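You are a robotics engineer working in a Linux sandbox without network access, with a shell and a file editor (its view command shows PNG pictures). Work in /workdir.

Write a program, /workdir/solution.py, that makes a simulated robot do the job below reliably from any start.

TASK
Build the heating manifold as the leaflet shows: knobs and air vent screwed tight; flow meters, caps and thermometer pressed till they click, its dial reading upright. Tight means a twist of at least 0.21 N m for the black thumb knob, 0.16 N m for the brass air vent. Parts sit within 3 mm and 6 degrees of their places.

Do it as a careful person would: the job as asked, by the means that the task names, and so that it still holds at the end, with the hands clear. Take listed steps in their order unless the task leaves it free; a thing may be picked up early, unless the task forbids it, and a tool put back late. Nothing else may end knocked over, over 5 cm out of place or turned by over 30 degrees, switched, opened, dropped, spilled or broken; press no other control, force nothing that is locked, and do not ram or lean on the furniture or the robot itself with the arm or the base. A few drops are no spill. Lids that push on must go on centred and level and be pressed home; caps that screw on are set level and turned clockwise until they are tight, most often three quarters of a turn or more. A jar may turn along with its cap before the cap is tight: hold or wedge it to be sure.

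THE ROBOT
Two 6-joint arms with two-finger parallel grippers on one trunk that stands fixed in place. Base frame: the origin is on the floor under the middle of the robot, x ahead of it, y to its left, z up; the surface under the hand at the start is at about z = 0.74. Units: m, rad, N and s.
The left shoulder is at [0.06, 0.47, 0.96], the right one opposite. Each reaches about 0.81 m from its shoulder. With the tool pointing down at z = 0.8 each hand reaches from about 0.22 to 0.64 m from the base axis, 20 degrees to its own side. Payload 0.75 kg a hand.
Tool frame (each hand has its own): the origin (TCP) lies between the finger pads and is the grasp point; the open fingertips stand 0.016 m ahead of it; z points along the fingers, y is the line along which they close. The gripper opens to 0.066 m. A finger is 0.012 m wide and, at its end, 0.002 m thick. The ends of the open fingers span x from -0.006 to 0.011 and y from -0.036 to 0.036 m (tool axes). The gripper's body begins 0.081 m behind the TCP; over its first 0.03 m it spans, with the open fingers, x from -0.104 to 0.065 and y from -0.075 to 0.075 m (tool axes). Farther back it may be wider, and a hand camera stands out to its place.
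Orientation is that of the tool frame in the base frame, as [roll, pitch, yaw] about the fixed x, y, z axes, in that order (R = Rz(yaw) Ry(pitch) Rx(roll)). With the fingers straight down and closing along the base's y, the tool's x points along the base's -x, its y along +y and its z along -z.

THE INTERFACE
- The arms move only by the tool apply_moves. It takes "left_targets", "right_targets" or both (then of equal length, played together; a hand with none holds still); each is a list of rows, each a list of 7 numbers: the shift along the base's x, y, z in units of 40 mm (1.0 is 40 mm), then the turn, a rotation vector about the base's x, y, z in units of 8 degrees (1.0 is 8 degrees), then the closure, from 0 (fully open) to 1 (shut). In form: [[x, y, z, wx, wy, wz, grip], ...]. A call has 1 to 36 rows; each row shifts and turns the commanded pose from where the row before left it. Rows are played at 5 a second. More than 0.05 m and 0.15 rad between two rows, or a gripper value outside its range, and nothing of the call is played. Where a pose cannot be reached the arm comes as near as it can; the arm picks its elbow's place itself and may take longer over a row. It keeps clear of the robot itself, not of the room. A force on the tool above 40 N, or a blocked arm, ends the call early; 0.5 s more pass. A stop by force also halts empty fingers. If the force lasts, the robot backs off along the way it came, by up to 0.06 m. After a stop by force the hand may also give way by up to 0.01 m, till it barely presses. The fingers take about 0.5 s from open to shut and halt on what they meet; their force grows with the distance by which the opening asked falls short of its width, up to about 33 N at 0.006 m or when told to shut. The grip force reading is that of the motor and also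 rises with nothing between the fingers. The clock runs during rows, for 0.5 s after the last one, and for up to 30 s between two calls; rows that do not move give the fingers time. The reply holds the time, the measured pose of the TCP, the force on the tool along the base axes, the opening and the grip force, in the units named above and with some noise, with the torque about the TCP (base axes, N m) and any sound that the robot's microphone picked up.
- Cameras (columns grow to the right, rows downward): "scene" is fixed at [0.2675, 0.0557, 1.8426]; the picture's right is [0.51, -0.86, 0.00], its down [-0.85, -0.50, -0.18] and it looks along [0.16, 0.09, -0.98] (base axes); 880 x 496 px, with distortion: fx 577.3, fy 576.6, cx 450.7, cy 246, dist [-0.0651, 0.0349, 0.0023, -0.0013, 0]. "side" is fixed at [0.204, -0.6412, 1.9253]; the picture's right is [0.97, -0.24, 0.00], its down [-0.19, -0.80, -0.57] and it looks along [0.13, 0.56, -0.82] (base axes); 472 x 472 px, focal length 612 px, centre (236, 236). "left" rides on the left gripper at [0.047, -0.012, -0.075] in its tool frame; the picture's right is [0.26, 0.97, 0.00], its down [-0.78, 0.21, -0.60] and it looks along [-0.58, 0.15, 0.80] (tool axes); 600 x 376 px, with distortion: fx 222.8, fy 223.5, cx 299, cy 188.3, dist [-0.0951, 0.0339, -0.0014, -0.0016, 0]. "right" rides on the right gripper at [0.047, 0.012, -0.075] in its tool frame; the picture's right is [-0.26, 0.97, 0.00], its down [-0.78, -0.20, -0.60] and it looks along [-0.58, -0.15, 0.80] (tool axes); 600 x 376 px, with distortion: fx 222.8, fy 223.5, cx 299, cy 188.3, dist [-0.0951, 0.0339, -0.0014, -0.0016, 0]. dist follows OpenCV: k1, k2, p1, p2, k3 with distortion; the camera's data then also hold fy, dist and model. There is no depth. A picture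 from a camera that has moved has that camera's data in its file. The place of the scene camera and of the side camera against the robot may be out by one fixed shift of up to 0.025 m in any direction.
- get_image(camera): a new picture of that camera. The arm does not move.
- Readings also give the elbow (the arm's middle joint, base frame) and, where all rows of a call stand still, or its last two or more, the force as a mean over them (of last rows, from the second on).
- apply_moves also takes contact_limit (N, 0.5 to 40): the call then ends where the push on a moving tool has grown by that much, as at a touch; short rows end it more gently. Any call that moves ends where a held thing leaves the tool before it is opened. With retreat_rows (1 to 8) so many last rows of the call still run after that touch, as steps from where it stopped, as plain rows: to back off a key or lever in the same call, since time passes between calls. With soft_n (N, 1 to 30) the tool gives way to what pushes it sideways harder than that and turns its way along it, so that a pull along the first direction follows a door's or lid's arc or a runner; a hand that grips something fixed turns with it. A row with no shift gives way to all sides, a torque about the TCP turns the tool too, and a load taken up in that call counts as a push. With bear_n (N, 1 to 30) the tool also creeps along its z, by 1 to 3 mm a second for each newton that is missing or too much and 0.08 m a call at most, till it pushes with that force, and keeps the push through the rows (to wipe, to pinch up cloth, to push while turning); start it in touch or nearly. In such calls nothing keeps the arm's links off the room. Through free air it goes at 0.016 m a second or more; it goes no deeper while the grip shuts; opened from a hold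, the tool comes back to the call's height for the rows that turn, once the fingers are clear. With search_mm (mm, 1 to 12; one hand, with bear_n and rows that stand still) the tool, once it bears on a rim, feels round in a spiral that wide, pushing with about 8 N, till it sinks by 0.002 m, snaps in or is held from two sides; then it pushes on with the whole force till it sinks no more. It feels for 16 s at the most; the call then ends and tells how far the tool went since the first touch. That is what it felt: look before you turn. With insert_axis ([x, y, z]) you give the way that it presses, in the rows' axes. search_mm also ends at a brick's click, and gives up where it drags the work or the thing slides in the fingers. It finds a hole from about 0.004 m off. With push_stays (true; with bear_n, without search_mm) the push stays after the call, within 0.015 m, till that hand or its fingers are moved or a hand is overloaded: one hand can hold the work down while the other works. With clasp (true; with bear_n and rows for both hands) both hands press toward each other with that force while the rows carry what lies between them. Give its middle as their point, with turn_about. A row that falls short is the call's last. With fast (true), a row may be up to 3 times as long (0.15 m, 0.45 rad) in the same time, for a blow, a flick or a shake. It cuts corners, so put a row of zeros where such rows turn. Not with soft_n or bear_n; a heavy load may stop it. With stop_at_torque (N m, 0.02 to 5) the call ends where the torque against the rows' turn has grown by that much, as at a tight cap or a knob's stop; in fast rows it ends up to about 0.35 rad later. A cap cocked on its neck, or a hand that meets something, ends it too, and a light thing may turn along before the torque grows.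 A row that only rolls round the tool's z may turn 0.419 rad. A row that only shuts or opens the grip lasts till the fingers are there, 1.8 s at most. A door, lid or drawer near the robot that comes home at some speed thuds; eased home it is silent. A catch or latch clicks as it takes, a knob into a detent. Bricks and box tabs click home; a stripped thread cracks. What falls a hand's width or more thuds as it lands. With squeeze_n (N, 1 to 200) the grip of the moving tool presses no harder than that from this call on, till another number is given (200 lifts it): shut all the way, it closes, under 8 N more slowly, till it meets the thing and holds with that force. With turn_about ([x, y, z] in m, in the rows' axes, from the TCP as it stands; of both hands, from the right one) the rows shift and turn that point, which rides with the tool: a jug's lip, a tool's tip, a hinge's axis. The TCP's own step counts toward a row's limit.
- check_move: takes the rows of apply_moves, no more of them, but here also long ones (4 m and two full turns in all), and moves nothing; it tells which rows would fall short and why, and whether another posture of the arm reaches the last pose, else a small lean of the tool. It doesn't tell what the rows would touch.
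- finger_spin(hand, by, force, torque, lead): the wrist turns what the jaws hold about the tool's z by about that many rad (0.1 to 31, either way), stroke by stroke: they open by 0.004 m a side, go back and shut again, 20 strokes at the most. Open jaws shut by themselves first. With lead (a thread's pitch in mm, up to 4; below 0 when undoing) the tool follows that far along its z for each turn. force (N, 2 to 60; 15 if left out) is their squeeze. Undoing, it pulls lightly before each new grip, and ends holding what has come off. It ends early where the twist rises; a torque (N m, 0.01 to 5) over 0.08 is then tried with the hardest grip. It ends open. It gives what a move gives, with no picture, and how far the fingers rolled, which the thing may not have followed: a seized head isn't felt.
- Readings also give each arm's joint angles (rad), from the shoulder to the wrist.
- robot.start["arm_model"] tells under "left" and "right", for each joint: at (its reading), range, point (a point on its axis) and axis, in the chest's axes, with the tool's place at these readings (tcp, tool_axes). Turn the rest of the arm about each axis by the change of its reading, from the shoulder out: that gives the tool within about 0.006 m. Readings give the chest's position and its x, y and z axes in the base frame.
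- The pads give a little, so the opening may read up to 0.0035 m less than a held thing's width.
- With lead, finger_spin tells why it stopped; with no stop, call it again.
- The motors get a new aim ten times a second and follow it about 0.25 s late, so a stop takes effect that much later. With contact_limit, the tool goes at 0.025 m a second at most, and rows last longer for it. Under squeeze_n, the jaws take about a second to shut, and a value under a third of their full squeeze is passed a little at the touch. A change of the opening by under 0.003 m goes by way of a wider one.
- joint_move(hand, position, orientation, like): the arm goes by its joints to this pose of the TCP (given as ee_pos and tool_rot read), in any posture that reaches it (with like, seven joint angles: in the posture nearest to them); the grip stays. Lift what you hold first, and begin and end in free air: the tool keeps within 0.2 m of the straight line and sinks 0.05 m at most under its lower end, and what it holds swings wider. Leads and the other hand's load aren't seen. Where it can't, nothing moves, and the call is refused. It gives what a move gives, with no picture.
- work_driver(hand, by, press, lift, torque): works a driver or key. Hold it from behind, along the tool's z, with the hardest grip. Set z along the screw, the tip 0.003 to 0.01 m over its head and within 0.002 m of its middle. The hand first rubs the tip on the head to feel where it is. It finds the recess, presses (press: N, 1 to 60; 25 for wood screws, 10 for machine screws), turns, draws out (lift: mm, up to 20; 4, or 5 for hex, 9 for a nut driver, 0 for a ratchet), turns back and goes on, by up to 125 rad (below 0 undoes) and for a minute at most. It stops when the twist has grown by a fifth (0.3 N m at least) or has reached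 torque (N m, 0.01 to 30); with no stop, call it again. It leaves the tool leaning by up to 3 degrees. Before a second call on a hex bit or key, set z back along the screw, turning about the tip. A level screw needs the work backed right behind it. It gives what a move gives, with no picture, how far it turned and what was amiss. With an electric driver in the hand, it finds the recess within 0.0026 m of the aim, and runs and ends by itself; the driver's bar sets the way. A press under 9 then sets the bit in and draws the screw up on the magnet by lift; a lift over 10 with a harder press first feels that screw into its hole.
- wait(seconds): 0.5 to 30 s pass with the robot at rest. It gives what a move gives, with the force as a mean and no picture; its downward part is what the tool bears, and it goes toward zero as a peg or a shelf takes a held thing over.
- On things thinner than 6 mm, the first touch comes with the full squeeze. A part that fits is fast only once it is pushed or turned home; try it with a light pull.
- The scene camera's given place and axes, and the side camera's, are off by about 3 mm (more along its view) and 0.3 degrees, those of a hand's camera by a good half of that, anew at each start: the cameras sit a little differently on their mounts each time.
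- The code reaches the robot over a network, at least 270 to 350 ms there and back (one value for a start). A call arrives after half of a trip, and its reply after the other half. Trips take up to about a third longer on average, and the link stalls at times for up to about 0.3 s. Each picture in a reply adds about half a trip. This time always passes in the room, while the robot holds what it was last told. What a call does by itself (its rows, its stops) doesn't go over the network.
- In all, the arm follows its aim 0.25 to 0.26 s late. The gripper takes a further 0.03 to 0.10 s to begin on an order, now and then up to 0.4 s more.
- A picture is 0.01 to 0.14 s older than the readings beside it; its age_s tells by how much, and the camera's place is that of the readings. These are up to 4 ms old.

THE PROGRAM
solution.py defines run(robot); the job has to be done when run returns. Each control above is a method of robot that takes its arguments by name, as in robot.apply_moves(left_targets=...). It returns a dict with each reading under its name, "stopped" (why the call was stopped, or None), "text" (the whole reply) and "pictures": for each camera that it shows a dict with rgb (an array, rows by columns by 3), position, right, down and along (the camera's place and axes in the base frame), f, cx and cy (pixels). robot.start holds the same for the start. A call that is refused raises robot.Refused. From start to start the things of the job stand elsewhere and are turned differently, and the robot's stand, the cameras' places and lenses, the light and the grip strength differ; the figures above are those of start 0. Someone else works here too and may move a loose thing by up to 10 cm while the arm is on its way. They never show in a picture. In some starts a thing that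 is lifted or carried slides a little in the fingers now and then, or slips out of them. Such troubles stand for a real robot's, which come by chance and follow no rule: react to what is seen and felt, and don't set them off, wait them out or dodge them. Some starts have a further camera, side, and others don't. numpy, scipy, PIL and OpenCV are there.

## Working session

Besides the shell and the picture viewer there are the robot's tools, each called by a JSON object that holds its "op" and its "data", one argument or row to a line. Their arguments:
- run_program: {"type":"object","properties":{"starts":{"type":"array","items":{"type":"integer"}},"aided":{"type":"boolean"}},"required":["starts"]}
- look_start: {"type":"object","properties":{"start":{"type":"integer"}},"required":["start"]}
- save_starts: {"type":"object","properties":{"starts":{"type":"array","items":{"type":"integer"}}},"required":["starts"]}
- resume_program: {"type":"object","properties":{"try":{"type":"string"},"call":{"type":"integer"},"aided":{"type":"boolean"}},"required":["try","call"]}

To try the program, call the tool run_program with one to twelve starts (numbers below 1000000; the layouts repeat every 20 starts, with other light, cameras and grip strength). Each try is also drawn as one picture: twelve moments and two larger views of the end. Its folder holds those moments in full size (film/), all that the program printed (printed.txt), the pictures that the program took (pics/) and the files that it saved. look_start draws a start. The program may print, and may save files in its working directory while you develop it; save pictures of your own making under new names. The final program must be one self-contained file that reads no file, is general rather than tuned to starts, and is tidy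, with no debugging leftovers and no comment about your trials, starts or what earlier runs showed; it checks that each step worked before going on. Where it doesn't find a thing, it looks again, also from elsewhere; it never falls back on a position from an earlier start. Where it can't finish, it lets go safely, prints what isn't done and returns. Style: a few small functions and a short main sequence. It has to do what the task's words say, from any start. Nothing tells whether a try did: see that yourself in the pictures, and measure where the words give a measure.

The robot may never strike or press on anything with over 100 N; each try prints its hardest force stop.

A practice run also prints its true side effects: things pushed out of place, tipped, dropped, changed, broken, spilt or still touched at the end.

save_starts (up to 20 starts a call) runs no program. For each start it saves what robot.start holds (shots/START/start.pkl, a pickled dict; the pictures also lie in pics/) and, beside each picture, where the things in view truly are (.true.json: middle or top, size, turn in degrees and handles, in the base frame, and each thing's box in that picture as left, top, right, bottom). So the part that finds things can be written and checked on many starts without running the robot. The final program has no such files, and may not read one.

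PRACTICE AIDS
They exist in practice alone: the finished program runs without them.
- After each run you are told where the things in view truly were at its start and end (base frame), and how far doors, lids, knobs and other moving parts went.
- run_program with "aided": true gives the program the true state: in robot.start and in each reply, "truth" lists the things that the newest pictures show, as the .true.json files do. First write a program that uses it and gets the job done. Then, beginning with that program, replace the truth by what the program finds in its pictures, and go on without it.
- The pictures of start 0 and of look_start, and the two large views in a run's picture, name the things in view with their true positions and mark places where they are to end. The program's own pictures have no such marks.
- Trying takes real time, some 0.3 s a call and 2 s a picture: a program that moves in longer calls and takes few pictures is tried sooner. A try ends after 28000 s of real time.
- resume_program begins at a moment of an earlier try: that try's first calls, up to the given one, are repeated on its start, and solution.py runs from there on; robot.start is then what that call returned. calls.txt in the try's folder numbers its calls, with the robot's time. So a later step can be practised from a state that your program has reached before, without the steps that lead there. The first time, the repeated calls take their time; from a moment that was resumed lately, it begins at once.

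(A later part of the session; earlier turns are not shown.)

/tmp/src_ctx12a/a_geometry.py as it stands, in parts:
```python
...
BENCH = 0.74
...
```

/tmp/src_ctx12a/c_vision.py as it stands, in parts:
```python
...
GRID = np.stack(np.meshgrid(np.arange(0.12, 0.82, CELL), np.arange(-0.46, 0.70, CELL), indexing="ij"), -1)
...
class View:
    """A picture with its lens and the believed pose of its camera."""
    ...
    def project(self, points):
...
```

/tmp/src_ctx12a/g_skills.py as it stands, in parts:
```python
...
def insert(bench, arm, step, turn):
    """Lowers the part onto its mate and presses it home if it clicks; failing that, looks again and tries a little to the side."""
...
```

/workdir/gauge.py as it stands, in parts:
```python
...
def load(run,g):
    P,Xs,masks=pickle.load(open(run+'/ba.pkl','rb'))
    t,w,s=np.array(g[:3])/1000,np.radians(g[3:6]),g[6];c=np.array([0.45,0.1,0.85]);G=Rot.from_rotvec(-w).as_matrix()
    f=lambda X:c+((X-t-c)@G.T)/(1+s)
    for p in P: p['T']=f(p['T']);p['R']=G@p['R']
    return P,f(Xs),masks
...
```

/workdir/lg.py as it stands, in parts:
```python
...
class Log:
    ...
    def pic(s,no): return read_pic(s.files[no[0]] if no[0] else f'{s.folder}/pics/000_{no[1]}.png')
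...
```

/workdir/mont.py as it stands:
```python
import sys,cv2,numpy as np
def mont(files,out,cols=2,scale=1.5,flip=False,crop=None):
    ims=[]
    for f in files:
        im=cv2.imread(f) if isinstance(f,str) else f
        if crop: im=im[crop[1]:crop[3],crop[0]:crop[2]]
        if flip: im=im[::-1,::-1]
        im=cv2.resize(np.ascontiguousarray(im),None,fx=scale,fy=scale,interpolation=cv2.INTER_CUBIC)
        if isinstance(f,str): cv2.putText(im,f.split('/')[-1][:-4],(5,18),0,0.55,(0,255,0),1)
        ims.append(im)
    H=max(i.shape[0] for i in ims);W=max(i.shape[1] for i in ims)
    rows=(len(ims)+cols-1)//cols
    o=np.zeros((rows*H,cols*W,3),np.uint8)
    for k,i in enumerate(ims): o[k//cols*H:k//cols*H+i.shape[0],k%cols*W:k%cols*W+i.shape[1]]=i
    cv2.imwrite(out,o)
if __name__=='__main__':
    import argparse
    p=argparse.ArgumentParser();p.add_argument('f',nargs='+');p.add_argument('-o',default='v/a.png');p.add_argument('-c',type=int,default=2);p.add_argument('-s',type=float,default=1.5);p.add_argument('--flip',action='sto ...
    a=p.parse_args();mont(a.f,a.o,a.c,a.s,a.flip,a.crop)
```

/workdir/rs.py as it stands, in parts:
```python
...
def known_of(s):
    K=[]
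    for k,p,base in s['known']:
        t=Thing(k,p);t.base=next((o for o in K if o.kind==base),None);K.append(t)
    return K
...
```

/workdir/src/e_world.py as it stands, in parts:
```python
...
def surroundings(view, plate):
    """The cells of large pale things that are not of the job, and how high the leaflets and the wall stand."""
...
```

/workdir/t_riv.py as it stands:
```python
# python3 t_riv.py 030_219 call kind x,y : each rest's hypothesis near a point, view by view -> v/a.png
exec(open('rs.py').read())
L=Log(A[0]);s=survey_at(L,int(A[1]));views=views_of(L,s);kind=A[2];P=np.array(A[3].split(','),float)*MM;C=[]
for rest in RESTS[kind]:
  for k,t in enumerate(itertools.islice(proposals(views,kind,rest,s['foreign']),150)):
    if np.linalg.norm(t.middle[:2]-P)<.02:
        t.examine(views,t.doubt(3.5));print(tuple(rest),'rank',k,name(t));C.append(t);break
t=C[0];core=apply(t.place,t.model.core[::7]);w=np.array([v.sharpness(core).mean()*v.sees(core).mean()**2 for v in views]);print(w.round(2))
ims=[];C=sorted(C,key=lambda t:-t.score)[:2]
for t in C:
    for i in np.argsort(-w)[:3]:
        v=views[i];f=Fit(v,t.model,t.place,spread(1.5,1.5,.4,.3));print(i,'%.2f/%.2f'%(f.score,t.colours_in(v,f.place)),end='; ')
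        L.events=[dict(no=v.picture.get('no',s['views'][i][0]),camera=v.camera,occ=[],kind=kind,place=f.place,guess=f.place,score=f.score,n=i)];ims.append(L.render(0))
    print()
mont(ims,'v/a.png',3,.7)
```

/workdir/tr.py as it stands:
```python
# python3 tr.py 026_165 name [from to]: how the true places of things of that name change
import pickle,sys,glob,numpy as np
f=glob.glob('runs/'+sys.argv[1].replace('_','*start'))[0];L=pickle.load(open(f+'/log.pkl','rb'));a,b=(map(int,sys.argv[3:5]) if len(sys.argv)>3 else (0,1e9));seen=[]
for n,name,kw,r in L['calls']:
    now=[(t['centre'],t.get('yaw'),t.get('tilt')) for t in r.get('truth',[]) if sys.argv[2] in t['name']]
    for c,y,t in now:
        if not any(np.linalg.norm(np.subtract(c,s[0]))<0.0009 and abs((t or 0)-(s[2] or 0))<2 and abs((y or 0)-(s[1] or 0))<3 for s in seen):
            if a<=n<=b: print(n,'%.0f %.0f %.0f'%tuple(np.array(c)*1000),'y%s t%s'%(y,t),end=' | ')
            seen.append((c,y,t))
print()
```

```bash
cd /workdir && ./ll 031 1115 168 172 | grep fit; ./ll 031 1115 205 304 150 | grep -v "fit#.*assembly" | cut -c1-125 | grep -v "settle\|travel" | head -70; python3 lg.py 031_1115 98 100 102 n174
```

```text
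168 fit#97 assembly 0.43/0.30 [-0.9 0.5 -0.5|0.1 -0.3 0.1]
168 fit#98 bridge 0.53/0.91 [-1.1 -0.9 5.8|-0.4 0.4 -0.2]
170 fit#99 assembly 0.45/0.37 [-1 0.5 0|0.1 -0.3 -0.1]
170 fit#100 bridge 0.52/0.98 [0.5 -0.7 4.5|0 1.1 -0.1]
172 fit#101 assembly 0.46/0.45 [-0.8 0.5 0.1|0.1 -0.3 -0.1]
172 fit#102 bridge 0.54/0.99 [0.4 -0.9 4.7|0 1 0]
209 found 18 of 18, cpu 69
209 bridge(702.9 -101.4 760.1|70.8 3.8 y93.7) 0.45
209 -> cpu71
209 do_step 2
209 next_move 2 -> Move(5.6 bridge(282.9 -191.2 740|-0.2 -0.1 y102.6) L tilt36 w20 own)
209 pick Move(5.6 bridge(282.9 -191.2 740|-0.2 -0.1 y102.6) L tilt36 w20 own)
209 approach L bridge(282.9 -191.2 740|-0.2 -0.1 y102.6) (1.9 0 22|-36 0 y0) 30
211 fit#119 bridge 0.75/0.80 [1.4 2.4 -0.9|0 -0.3 0.2]
214 fit#120 bridge 0.65/0.91 [0.8 -1.8 -1.4|-0.3 -0.4 -0.2]
217 -> (285.1 -190.6 737.7|-0.9 0.1 y102.6)
218 shut L bridge 20 -> w19.4 F[ 0 -1 2]
220 fit#121 bridge 0.51/0.68 [0.6 -0.1 0|-0.1 0.1 0.1]
220 fit#122 bridge 0.51/0.67 [0.5 -0.1 0|-0.1 0.3 0.1]
220 fit#123 bridge 0.51/0.67 [0.5 -0.1 0|-0.1 0.3 0.1]
220 drop_off L True -> (523.2 218.3 787 y-0.3),(0 0 0 y180)
220 mount L bridge@(0, 122, 47) (0 0 0 y180)
220 insert L bridge@(0, 122, 47) (0 0 0 y180)
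221 offer L bridge@(0, 122, 47) (0 0 0 y180)
222 lower L (523.2 218.3 787 y179.7) 44 -> 44.31 [1.2 0 44.3|0.2 -0.2 0.2]w19.4 F[ 1 -1 3]
223 fit#124 bridge 0.37/0.72 [0 0.1 0.3|0 -0.1 0.2]
223 fit#125 bridge 0.34/0.77 [0 0.3 0.5|0.1 -0.3 0.4]
223 fit#126 bridge 0.36/0.77 [0 0.4 0.4|-0.1 -0.1 0.5]
224 lower L (522.3 218.8 786.3|-0.3 0.1 y179.5) 35 -> 35.52 [0.7 1.1 35.5|0.5 0.9 0.2]w19.4 F[0 0 3]
225 fit#128 bridge 0.40/0.76 [-0.1 0 0.2|0 0 0.1]
225 fit#129 bridge 0.40/0.75 [-0.2 0 0.3|-0.2 0 0.1]
225 fit#130 bridge 0.40/0.76 [-0.1 -0.1 0.3|-0.2 0 0.1]
225 -> (521.9 218.6 786.8|0.1 -0.1 y179.6)
230 lower L (521.9 218.6 786.8|0.1 -0.1 y179.6) 24 -> 27.23 [0.9 -1 27.2|-0.3 0.3 -0.1]w19.4 F[ 1 -1 3]
231 lower L (521.9 218.6 786.8|0.1 -0.1 y179.6) 15 -> 14.34 [-0.7 -0.3 14.3|-0.3 0.5 -0.1]w19.4 F[-2 0 7]
232 lower L (521.9 218.6 786.8|0.1 -0.1 y179.6) -1 -> 12.85 [2.8 -0.4 12.9|-0.3 -0.8 0]w19.4 F[-14 7 23]
234 fit#132 bridge 0.39/0.81 [-1.2 0.5 1.2|0.3 0 0.4]
234 fit#133 bridge 0.38/0.82 [-1.2 0.5 1.2|0.5 0 0.4]
234 fit#134 bridge 0.39/0.81 [0 1.5 0.9|4.9 -1.2 -0.3]
234 offer L bridge@(0, 122, 47) (0 0 0 y180)
235 lower L (523.2 218.3 787 y179.7) 44 -> 49.92 [1.4 -2.2 49.9|-1.1 -1 0.1]w19.4 F[-3 2 2]
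236 fit#135 bridge 0.38/0.80 [-0.1 -0.1 0.1|0 0.1 -0.1]
236 fit#136 bridge 0.39/0.79 [-0.8 -0.4 0.7|0.4 0.8 0.3]
236 fit#137 bridge 0.40/0.79 [-0.8 -0.4 0.7|0.5 0.8 0.3]
237 lower L (522.4 218.7 786|-0.4 0 y179.4) 35 -> 31.72 [0.7 -1.2 31.7|0.2 0.4 -0.2]w19.4 F[-2 1 3]
238 fit#139 bridge 0.32/0.79 [-0.1 -0.1 0.2|0 0.1 0]
238 fit#140 bridge 0.32/0.84 [-2.2 -0.6 1|-0.2 2 1.3]
238 fit#141 bridge 0.35/0.82 [-6.2 -0.9 2.2|2.4 4.9 3.1]
238 -> (521.9 218.7 786.6|0.1 0 y179.6)
242 lower L (521.9 218.7 786.6|0.1 0 y179.6) 24 -> 25.64 [0.7 0.4 25.6|0.4 -0.3 0.4]w19.4 F[ 2 -1 3]
243 lower L (521.9 218.7 786.6|0.1 0 y179.6) 15 -> 15.39 [0.4 0 15.4|0.4 0 -0.1]w19.8 F[ 1 -1 4]
244 lower L (521.9 218.7 786.6|0.1 0 y179.6) -1 -> 13.06 [2.5 -0.1 13.1|0.5 -1 -0.4]w20.1 F[-15 6 24]
246 fit#143 bridge 0.14/0.70 [-0.2 0 -2|0.1 -0.1 -0.2]
246 fit#144 bridge 0.35/0.93 [-2.4 -0.6 9|0.2 -0.6 0]
246 fit#145 bridge 0.41/0.82 [-3 -0.5 9.7|5.1 -1.1 -0.5]
246 offer L bridge@(0, 122, 47) (0 0 0 y180)
247 lower L (523.2 218.3 787 y179.7) 44 -> 43.14 [-0.9 -1 43.1|0.3 0.1 0]w19.4 F[-8 5 2]
248 fit#146 bridge 0.33/0.94 [-0.2 0 0.1|0 0 0.1]
248 fit#147 bridge 0.36/0.85 [-0.1 -0.2 0.2|-0.2 -0.2 -0.3]
248 fit#148 bridge 0.36/0.85 [-0.1 -0.3 0.2|-0.7 -0.1 -0.3]
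249 lower L (521.8 218.5 786.8|0.1 0 y179.7) 35 -> 37.77 [1.3 -1.8 37.8|0.3 -0.1 0]w19.4 F[-4 3 2]
250 fit#150 bridge 0.33/0.95 [-0.1 0 0|0 0.1 0]
250 fit#151 bridge 0.40/0.93 [2.1 0.8 -0.8|0.9 -1.8 -1.5]
250 fit#152 bridge 0.30/0.87 [-1.1 -2 17.1|6 22.8 0]
250 -> (521.5 218.8 786.4|0.3 0.1 y179.6)
258 lower L (521.5 220.8 786.4|0.3 0.1 y179.6) 24 -> 30.77 [3.4 -1.7 30.8|-0.1 -0.4 -0.4]w19.4 F[ 1 -1 10]
259 lower L (521.5 220.8 786.4|0.3 0.1 y179.6) 15 -> 7.516 [-4.2 2.1 7.5|0.7 1.4 0.3]w14.5 F[-2 2 3]
260 lower L (521.5 220.8 786.4|0.3 0.1 y179.6) -1 -> 0.3868 [1.3 1.5 0.4|0.4 -0.1 -0.2]w13.2 F[-1 1 5]
262 let_go L 30 -> 
262 check_seat L bridge(523.2 218.3 787 y179.7) bridge@(0, 122, 47)
263 fit#155 bridge 0.25/0.65 [-1.4 -3.8 15|0.5 1.7 -2.4]
265 fit#157 bridge 0.23/0.72 [-1.5 2.8 -0.8|-0.3 -0.4 6]
267 fit#159 bridge 0.25/0.67 [-1.5 2.2 6.1|-0.1 -1 6.2]
268 TROUBLE in check_seat : the bridge does not sit in its place
268 free_hands 
269 survey 2Traceback (most recent call last):
  File "/workdir/lg.py", line 34, in <module>
    elif a[0]=='n': ims.append(cv2.resize((255*(L.pic((int(a[1:]),))['rgb']/255.)**.75).astype(np.uint8)[...,::-1],(600,376)))
                                                ~~~~~^^^^^^^^^^^^^^^
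  File "/workdir/lg.py", line 10, in pic
    def pic(s,no): return read_pic(s.files[no[0]] if no[0] else f'{s.folder}/pics/000_{no[1]}.png')
                                   ~~~~~~~^^^^^^^
KeyError: 174
```

View /workdir/v/a.png

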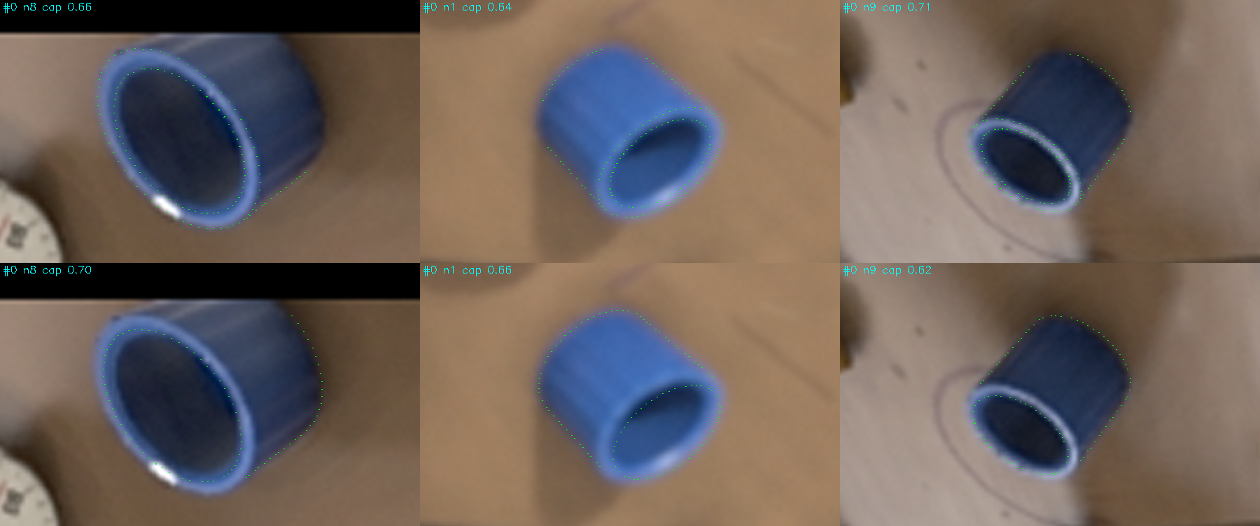

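```bash
cd /workdir && python3 tr.py 031_1115 bar 163 168; python3 t_riv.py 031_1115 209 bridge 703,-101; cp v/a.png /tmp/r.png; python3 lg.py 031_1115 98 100 102 98f 100f 102f;  python3 -c "
import cv2,numpy as np
cv2.imwrite('v/a.png',np.vstack([cv2.imread('/tmp/r.png')[:263],cv2.imread('v/a.png')[:263]]))"
```

```text
(0, 15.5, 0) rank 73 bridge(717 -100 748 l0)0.30
(180, 9, 0) rank 55 bridge(722 -101 748 l180)0.28
(0, 18, 90) rank 6 bridge(710 -101 758 l109)0.55
[0.12 0.02 0.02 0.2  0.   0.11 0.   0.03 0.02 0.03 0.   0.   0.   0.   0.01 0.   0.  ]
3 0.61/0.70; 0 0.61/0.68; 5 0.54/0.63; 
3 0.36/0.58; 0 0.61/0.62; 5 0.34/0.13; 
```

View /workdir/v/a.png

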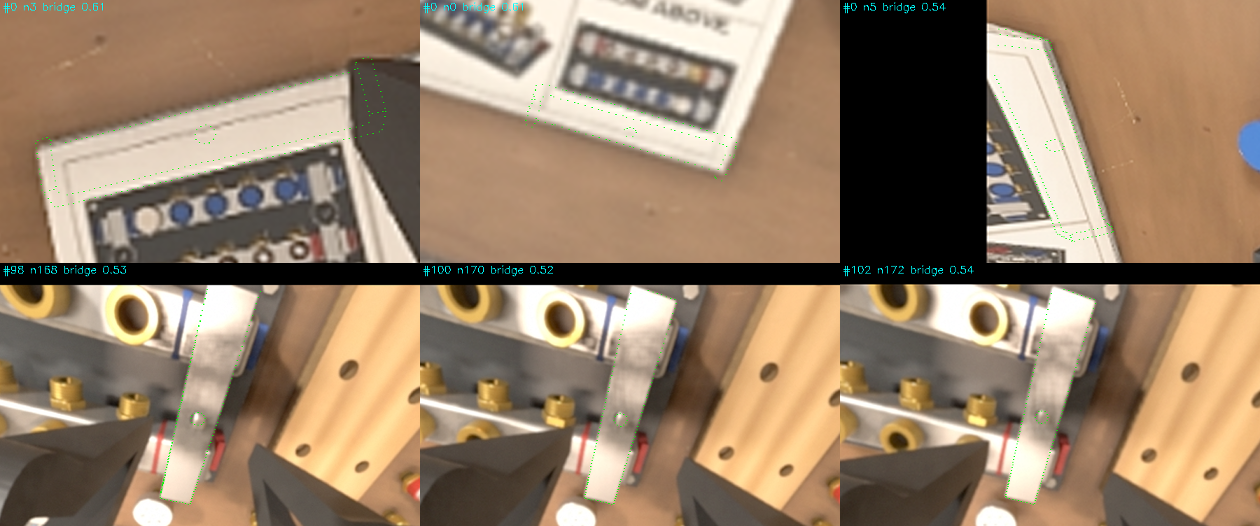

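```bash
cd /workdir && cat > t_for.py <<'E'
# python3 t_for.py RUN... : the foreign mask (old red, new green) on the rectified scene picture -> v/a.png
exec(open('rs.py').read())
ims=[]
for run in A:
    L=Log(run);s=L.surveys[0];no,cam,_=s['views'][0];v=View(L.pic(no),cam);plate=known_of(s)[0]
    im=cv2.remap(v.picture['rgb'],np.float32(v.project(np.insert(GRID,2,BENCH,axis=2))),None,cv2.INTER_LINEAR)[...,::-1].copy()
    f,h=surroundings(v,plate)
    for m,c in ((s['foreign'],(0,0,255)),(f,(0,255,0)),(h>0,(255,0,0))):
        m=np.uint8(m);im[(m>0)&(cv2.erode(m,None)==0)]=c
    ims.append(im[::-1,::-1][:190].copy())
mont(ims,'v/a.png',2,1.08)
E
python3 t_for.py 031_1115 031_1102 031_1101 031_1107 031_1108 031_1109 030_219 030_220
```

```text
(no output)
```

View /workdir/v/a.png

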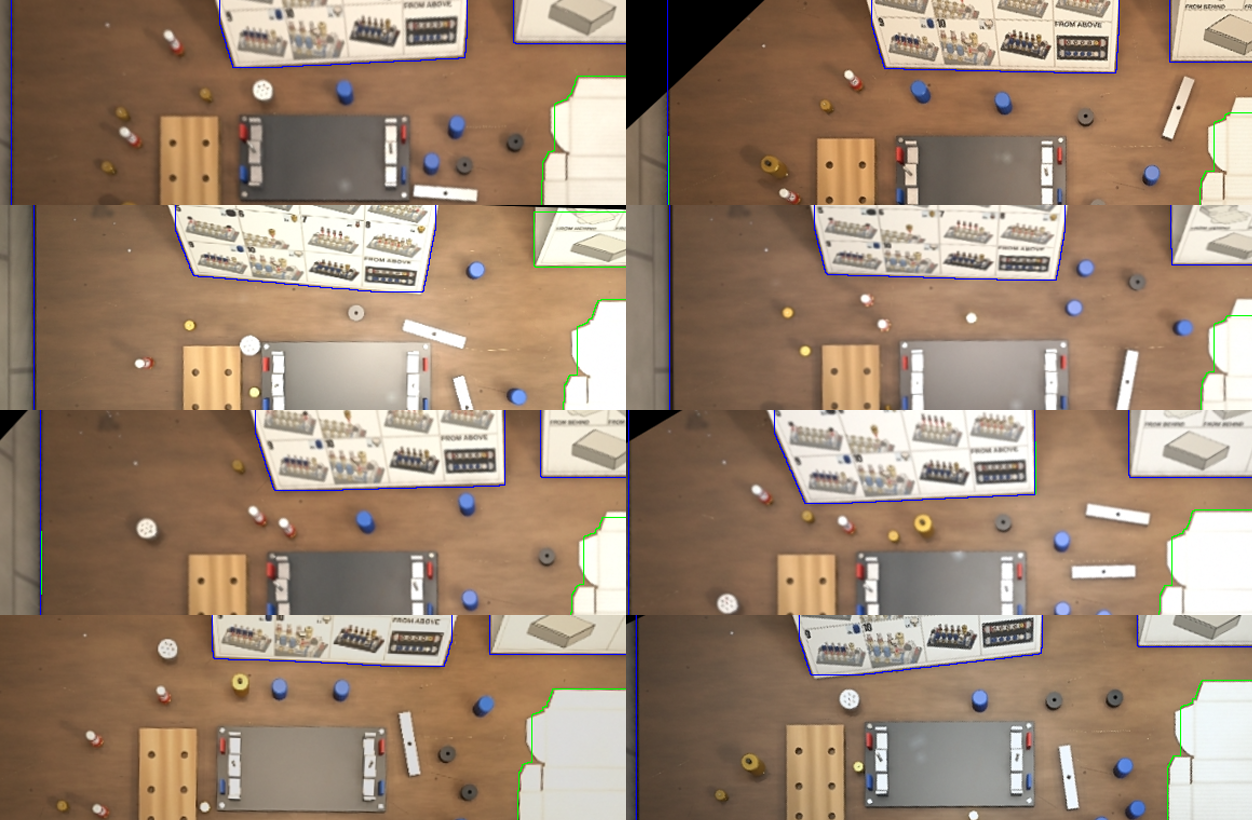

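```bash
cd /workdir && cat > /tmp/a.py <<'E'
import pickle
for run,ns in (('031_start1115',(160,166,168,174,223,231,232,234,246)),('031_start1102',(220,225,228,232,345,352,357,392))):
    L=pickle.load(open(f'runs/{run}/log.pkl','rb'));print(run)
    for c in L['calls']:
        if c[0] in ns: print(c[0],[(t['name'][:3],[round(x*1000,1) for x in t['centre']],t.get('yaw'),t.get('tilt')) for t in c[3].get('truth',[]) if ('bar' in t['name'] or 'bridge' in t['name']) and t['centre'][2]>.77])
E
python3 - < /tmp/a.py | cut -c1-260; ./ll 031 1102 212 230 125 | grep -v "fit#.*assembly"; ./ll 031 1102 266 274 125
```

```text
031_start1115
160 [('red', [556.0, 99.0, 786.0], -90.0, 0), ('blu', [482.0, 99.0, 786.0], -90.0, 0), ('cla', [528.0, 222.0, 837.0], 90.0, 1)]
166 [('red', [556.0, 99.0, 786.0], -90.0, 0), ('blu', [482.0, 99.0, 786.0], -90.0, 0), ('cla', [527.0, 221.0, 800.0], 90.0, 1)]
168 [('red', [556.0, 99.0, 786.0], -90.0, 0), ('blu', [482.0, 99.0, 786.0], -90.0, 0), ('cla', [527.0, 221.0, 800.0], 90.0, 1)]
174 [('red', [556.0, 99.0, 786.0], -90.0, 0), ('blu', [482.0, 99.0, 786.0], -90.0, 0), ('cla', [527.0, 221.0, 800.0], 90.0, 1)]
223 [('red', [556.0, 99.0, 786.0], -90.0, 0), ('blu', [482.0, 99.0, 786.0], -90.0, 0), ('cla', [528.0, 222.0, 840.0], 90.0, 0), ('cla', [527.0, 221.0, 800.0], 90.0, 1)]
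231 [('red', [556.0, 99.0, 786.0], -90.0, 0), ('blu', [482.0, 99.0, 786.0], -90.0, 0), ('cla', [525.0, 221.0, 810.0], 90.0, 1), ('cla', [526.0, 222.0, 794.0], 89.0, 0)]
232 [('red', [556.0, 99.0, 786.0], -90.0, 0), ('blu', [482.0, 99.0, 786.0], -90.0, 0), ('cla', [527.0, 221.0, 809.0], 90.0, 0), ('cla', [527.0, 222.0, 794.0], 89.0, 0)]
234 [('red', [556.0, 99.0, 786.0], -90.0, 0), ('blu', [482.0, 99.0, 786.0], -90.0, 0), ('cla', [523.0, 225.0, 840.0], 90.0, 1), ('cla', [526.0, 222.0, 794.0], 89.0, 0)]
246 [('red', [556.0, 99.0, 786.0], -90.0, 0), ('blu', [482.0, 99.0, 786.0], -90.0, 0), ('cla', [522.0, 224.0, 846.0], 88.0, 1), ('cla', [522.0, 224.0, 831.0], 89.0, 1)]
031_start1102
220 [('red', [506.0, 50.0, 786.0], -90.0, 0), ('blu', [432.0, 49.0, 786.0], -90.0, 0), ('cla', [477.0, 173.0, 816.0], 90.0, 0)]
225 [('red', [506.0, 50.0, 786.0], -90.0, 0), ('blu', [432.0, 49.0, 786.0], -90.0, 0), ('cla', [477.0, 171.0, 800.0], 90.0, 1)]
228 [('red', [506.0, 50.0, 786.0], -90.0, 0), ('blu', [432.0, 49.0, 786.0], -90.0, 0), ('cla', [477.0, 171.0, 800.0], 90.0, 1)]
232 [('red', [506.0, 50.0, 786.0], -90.0, 0), ('blu', [432.0, 49.0, 786.0], -90.0, 0), ('cla', [477.0, 171.0, 800.0], 90.0, 1)]
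345 [('red', [506.0, 50.0, 786.0], -90.0, 0), ('blu', [432.0, 49.0, 786.0], -90.0, 0), ('cla', [477.0, 173.0, 817.0], 90.0, 1)]
352 [('red', [506.0, 50.0, 786.0], -90.0, 0), ('blu', [432.0, 49.0, 786.0], -90.0, 0), ('cla', [477.0, 171.0, 800.0], 90.0, 0)]
357 [('red', [506.0, 50.0, 786.0], -90.0, 0), ('blu', [432.0, 49.0, 786.0], -90.0, 0), ('cla', [477.0, 171.0, 800.0], 90.0, 0)]
392 [('red', [506.0, 50.0, 786.0], -90.0, 0), ('blu', [432.0, 49.0, 786.0], -90.0, 0), ('cla', [477.0, 171.0, 800.0], 90.0, 0)]
213 fit#119 bridge 0.62/0.85 [-0.5 1.8 0.4|-0.1 -0.2 0.2]
213 fit#120 bridge 0.63/0.85 [-0.4 1.9 0.6|-0.4 -0.7 0.2]
213 fit#121 bridge 0.63/0.85 [-0.3 2 0.7|-0.6 -1.1 0.2]
213 drop_off L True -> (485.5 161.5 787 y-0.1),
213 mount L bridge@(0, 122, 47) 
213 insert L bridge@(0, 122, 47) 
214 travel L (490.4 161.6 868.6|0.8 -0.3 y179.9) -> [-0.7 5 -2|-2.3 -0.4 0.6]
214 offer L bridge@(0, 122, 47) 
215 lower L (485.5 161.5 787 y-0.1) 44 -> 44.13 [0.6 -0.4 44.1|0.1 -0.3 0.6]w19.6 F[13 -9 -3]
216 fit#122 bridge 0.53/0.85 [-0.1 0 -0.1|0 0 -0.2]
216 fit#123 bridge 0.53/0.83 [-1.2 -0.5 1.3|-0.1 0.6 0]
216 fit#124 bridge 0.49/0.65 [-4.9 -1.7 4.2|-1.3 -7.3 -2.4]
217 lower L (485.9 161.6 786.8|-0.4 0 y-0.2) 35 -> 34.02 [-1.2 0.3 34|0 0.4 -0.1]w19.6 F[ 1 -1 3]
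218 fit#126 bridge 0.56/0.86 [0 0.1 0|0 -0.1 0]
218 fit#127 bridge 0.56/0.86 [-2.4 -0.8 3.6|0.4 2.1 0.7]
218 fit#128 bridge 0.56/0.86 [-2.6 -0.8 3.9|0.5 2.2 0.7]
218 -> (485.7 161.9 786.7|-0.6 0.1 y-0.2)
219 settle L (490.4 162 835.5|1.3 -0.4 y179.9) -> True [0.4 0 0.8|-0.3 -0.5 0.1]
220 lower L (485.7 161.9 786.7|-0.6 0.1 y-0.2) 24 -> 22.18 [-0.7 0.3 22.2|0.3 0.4 -0.1]w19.6 F[ 1 -1 3]
221 lower L (485.7 161.9 786.7|-0.6 0.1 y-0.2) 15 -> 16.9 [-0.8 -1.1 16.9|0.1 0.4 -0.2]w19.6 F[-2 0 4]
222 lower L (485.7 161.9 786.7|-0.6 0.1 y-0.2) -1 -> 5.266 [0.4 -1.5 5.3|-0.2 -0.1 0]w19.2 F[-4 2 13]
224 let_go L 44 -> 
224 check_seat L bridge(485.5 161.5 787 y-0.1) bridge@(0, 122, 47)
225 fit#131 bridge 0.52/0.88 [-2.1 -0.8 5.5|-0.2 0.3 0]
227 fit#133 bridge 0.51/0.90 [-1.4 -1 5.3|-0.5 1 0.1]
229 fit#135 bridge 0.51/0.93 [-0.5 -0.9 4.2|-0.6 1 0.1]
230 TROUBLE in check_seat : the bridge does not sit in its place
230 free_hands 
266 travel L (9.3 226.6 1008 y79) -> [-1.9 1.8 -2.1|0 -0.2 -0.4]
266 found 18 of 18, cpu 54
266 bridge(485.5 158.9 793.6|0.7 5.7 y0.2) 0.39
266 -> cpu56
266 do_step 2
266 next_move 2 -> Move(1 bridge(485.5 158.9 793.6|0.7 5.7 y0.2) L tilt6 w20 own)
266 pick Move(1 bridge(485.5 158.9 793.6|0.7 5.7 y0.2) L tilt6 w20 own)
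266 approach L bridge(485.5 158.9 793.6|0.7 5.7 y0.2) (-3.5 0 21.5 y0) 44
267 travel L (482.3 161.1 870|-0.7 -5.7 y0.2) -> [4 -1.2 11.4|-1.4 -1.7 0.4]
268 fit#152 bridge 0.61/0.85 [0.6 1.4 1.1|0.3 -0.4 -0.4]
271 fit#153 bridge 0.59/0.89 [-0.7 0.2 1.6|-0.4 -3.1 0.3]
273 settle L (480.9 162.7 817.6|2.8 -5.8 y0.1) -> True [-0.8 -0.2 -0.9|0.1 -0.7 0.2]
273 -> (485.5 160.5 796.4|-2.8 5.8 y0.1)
274 TROUBLE in shut : the fingers missed the bridge
274 free_hands 
```

```bash
cd /workdir && sed -n 90,140p devwrap.py | cut -c1-260; cat > /tmp/a.py <<'E'
exec(open('rs.py').read())
import re
R=[]
for run in ['030_1042','030_1049','030_217','030_225','030_228','029_1022','029_1026','031_1108']:
    L=Log(run);C={c[0]:c for c in L.calls}
    lines=open(L.folder+'/log.txt').read().split('\n')
    for l in lines:
        m=re.match(r'\s*(\d+)\s+\d+\s+lower ([LR]) .*F\[\s*(\S+)\s+(\S+)\s+(\S+)\]',l)
        if m and int(m[5])>=7:
            n=int(m[1]);h='left' if m[2]=='L' else 'right';a,b=C[n][3],C[n+1]
            if b[1]=='apply_moves' and len(b[2].get(h+'_targets',[]))<=4 and b[2][h+'_targets'][0][2]>0:
                R.append((a[h+'_ft_force'][2],40*sum(r[2] for r in b[2][h+'_targets']),1000*(b[3][h+'_ee_pos'][2]-a[h+'_ee_pos'][2]),b[3][h+'_ft_force'][2],np.hypot(a[h+'_ee_pos'][0]-.06,abs(a[h+'_ee_pos'][1]-(.47 if h=='left' else -.47)))))
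R=np.array(sorted(R,key=lambda r:r[4]));print('push, commanded rise, rise, push after, reach');print(R[::max(1,len(R)//24)].round(2))
E
python3 - < /tmp/a.py
```

```text
def _init(s,robot): BENCHES.append(s);_binit(s,robot)
Bench.__init__=_init
for _n in 'do_step pick set_down mount insert offer screw check_seat free_hands approach'.split(): globals()[_n]=traced(globals()[_n],_n)
next_move=traced(next_move,'next_move',False);best_stroke=(lambda f:lambda *a:(lambda r:(say('stroke',show(tuple(r))),r)[1])(f(*a)))(best_stroke)
travel=traced(travel,'travel',False,lambda arm,goal,*a:st(difference(goal,arm.tool)))
lower=traced(lower,'lower',False,lambda arm,place,h:st(difference(arm.tool@arm.held,place))+state(arm))
shut=traced(shut,'shut',False,lambda arm,*a:state(arm));let_go=traced(let_go,'let_go',False);press=traced(press,'press',False,lambda arm:state(arm)+' clicked %s'%arm.clicked)
swivel=traced(swivel,'swivel',False,lambda arm,*a:mm(arm.tool)+state(arm))
Arm.settle=traced(Arm.settle,'settle',False,lambda arm,goal,point,*a:st(arm.miss(goal,point)))
Bench.survey=traced(Bench.survey,'survey');Router.drop_off=traced(Router.drop_off,'drop_off',False)
_run=run
def run(robot):
    SPY[0]=robot=Spy(robot);t=time.time()
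    try: MAIN(robot)
    except Exception: traceback.print_exc(file=_txt);print(traceback.format_exc()[-600:])
    finally:
        _txt.flush();print('calls',robot.n,'clock %.0f'%robot.clock,'real %.0f cpu %.0f rss %.0f'%(time.time()-t,time.process_time(),resource.getrusage(0).ru_maxrss/1024))
        pickle.dump(dict(events=EVENTS,assemblies=ASSEMBLIES,surveys=SURVEYS,calls=robot.calls,start={k:v for k,v in robot.start.items() if k!='pictures'}),open('log.pkl','wb'))
MAIN=_run
TRIES_PER_STEP=5
push, commanded rise, rise, push after, reach
[[11.1   8.73  1.1  -6.1   0.26]
 [13.7  14.7   1.6  -5.    0.32]
 [12.8  14.3   1.6  -6.    0.32]
 [12.7  15.49  2.5  -5.3   0.33]
 [12.6  17.84  3.6  -5.2   0.36]
 [ 9.5  17.43  4.7  -5.3   0.38]
 [13.6  23.1   1.6  -5.6   0.4 ]
 [ 8.1  15.66  1.4  -5.7   0.41]
 [ 8.8  17.61  1.8  -7.    0.42]
 [ 6.9  12.88  0.3  -5.9   0.43]
 [12.2  23.35  4.   -5.6   0.43]
 [ 8.2  17.88  0.3  -4.6   0.43]
 [ 8.6  20.17  1.8  -6.3   0.44]
 [ 7.7  17.25  1.4  -5.6   0.45]
 [ 8.5  20.43  4.5  -6.3   0.46]
 [14.1  28.05  3.   -5.4   0.47]
 [ 8.6  22.81  4.7  -5.6   0.48]
 [12.   25.9   3.8  -5.9   0.48]
 [10.3  25.02  7.3  -4.1   0.49]
 [10.5  25.18  5.9  -6.9   0.5 ]
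 [ 9.8  27.68  5.1  -6.    0.51]
 [12.1  32.72  6.1  -6.2   0.53]
 [ 9.7  30.76  5.4  -5.6   0.54]
 [10.2  34.74  4.5  -7.2   0.58]
 [ 9.9  34.98  7.2  -5.7   0.58]
 [12.3  41.22  6.6  -5.7   0.6 ]
 [ 7.8  31.    5.3  -7.    0.6 ]
 [10.9  39.55  9.5  -4.4   0.62]
 [ 7.9  35.71  9.1  -5.5   0.64]
 [ 8.4  38.33  0.5  -6.4   0.66]
 [ 9.2  42.89  9.   -5.3   0.67]]
```

```bash
cd /workdir && ls && wc -l src/*.py
```

```text
ba.py
core.py
dev.py
dev2.py
devwrap.py
exp.py
exp_011.py
exp_012.py
exp_016.py
exp_018.py
exp_019.py
exp_020.py
exp_030.py
explib.py
explib2.py
fiterr.py
fr.py
gauge.py
he.py
holds.pkl
holds.py
ins2.py
jl.py
jq.py
kin.py
lg.py
ll
lz.py
mk.sh
mont.py
pics
plot.py
pm.py
replay.py
rs.py
runs
sfit.py
shots
sides.pkl
sides.py
solution.py
spy.py
src
start0
sub.py
sv.py
t_dbg.py
t_fall.py
t_feet.py
t_find.py
t_flip.py
t_for.py
t_hold.py
t_plain.py
t_plan.py
t_port.py
t_re.py
t_rec.py
t_riv.py
t_show.py
t_slide.py
t_stray.py
tp.sh
tr.py
tt.py
v
zst.py
  195 src/a_geometry.py
   81 src/b_models.py
  201 src/c_vision.py
  270 src/d_arm.py
  249 src/e_world.py
  319 src/f_plan.py
  373 src/g_skills.py
   89 src/h_main.py
 1777 total
```

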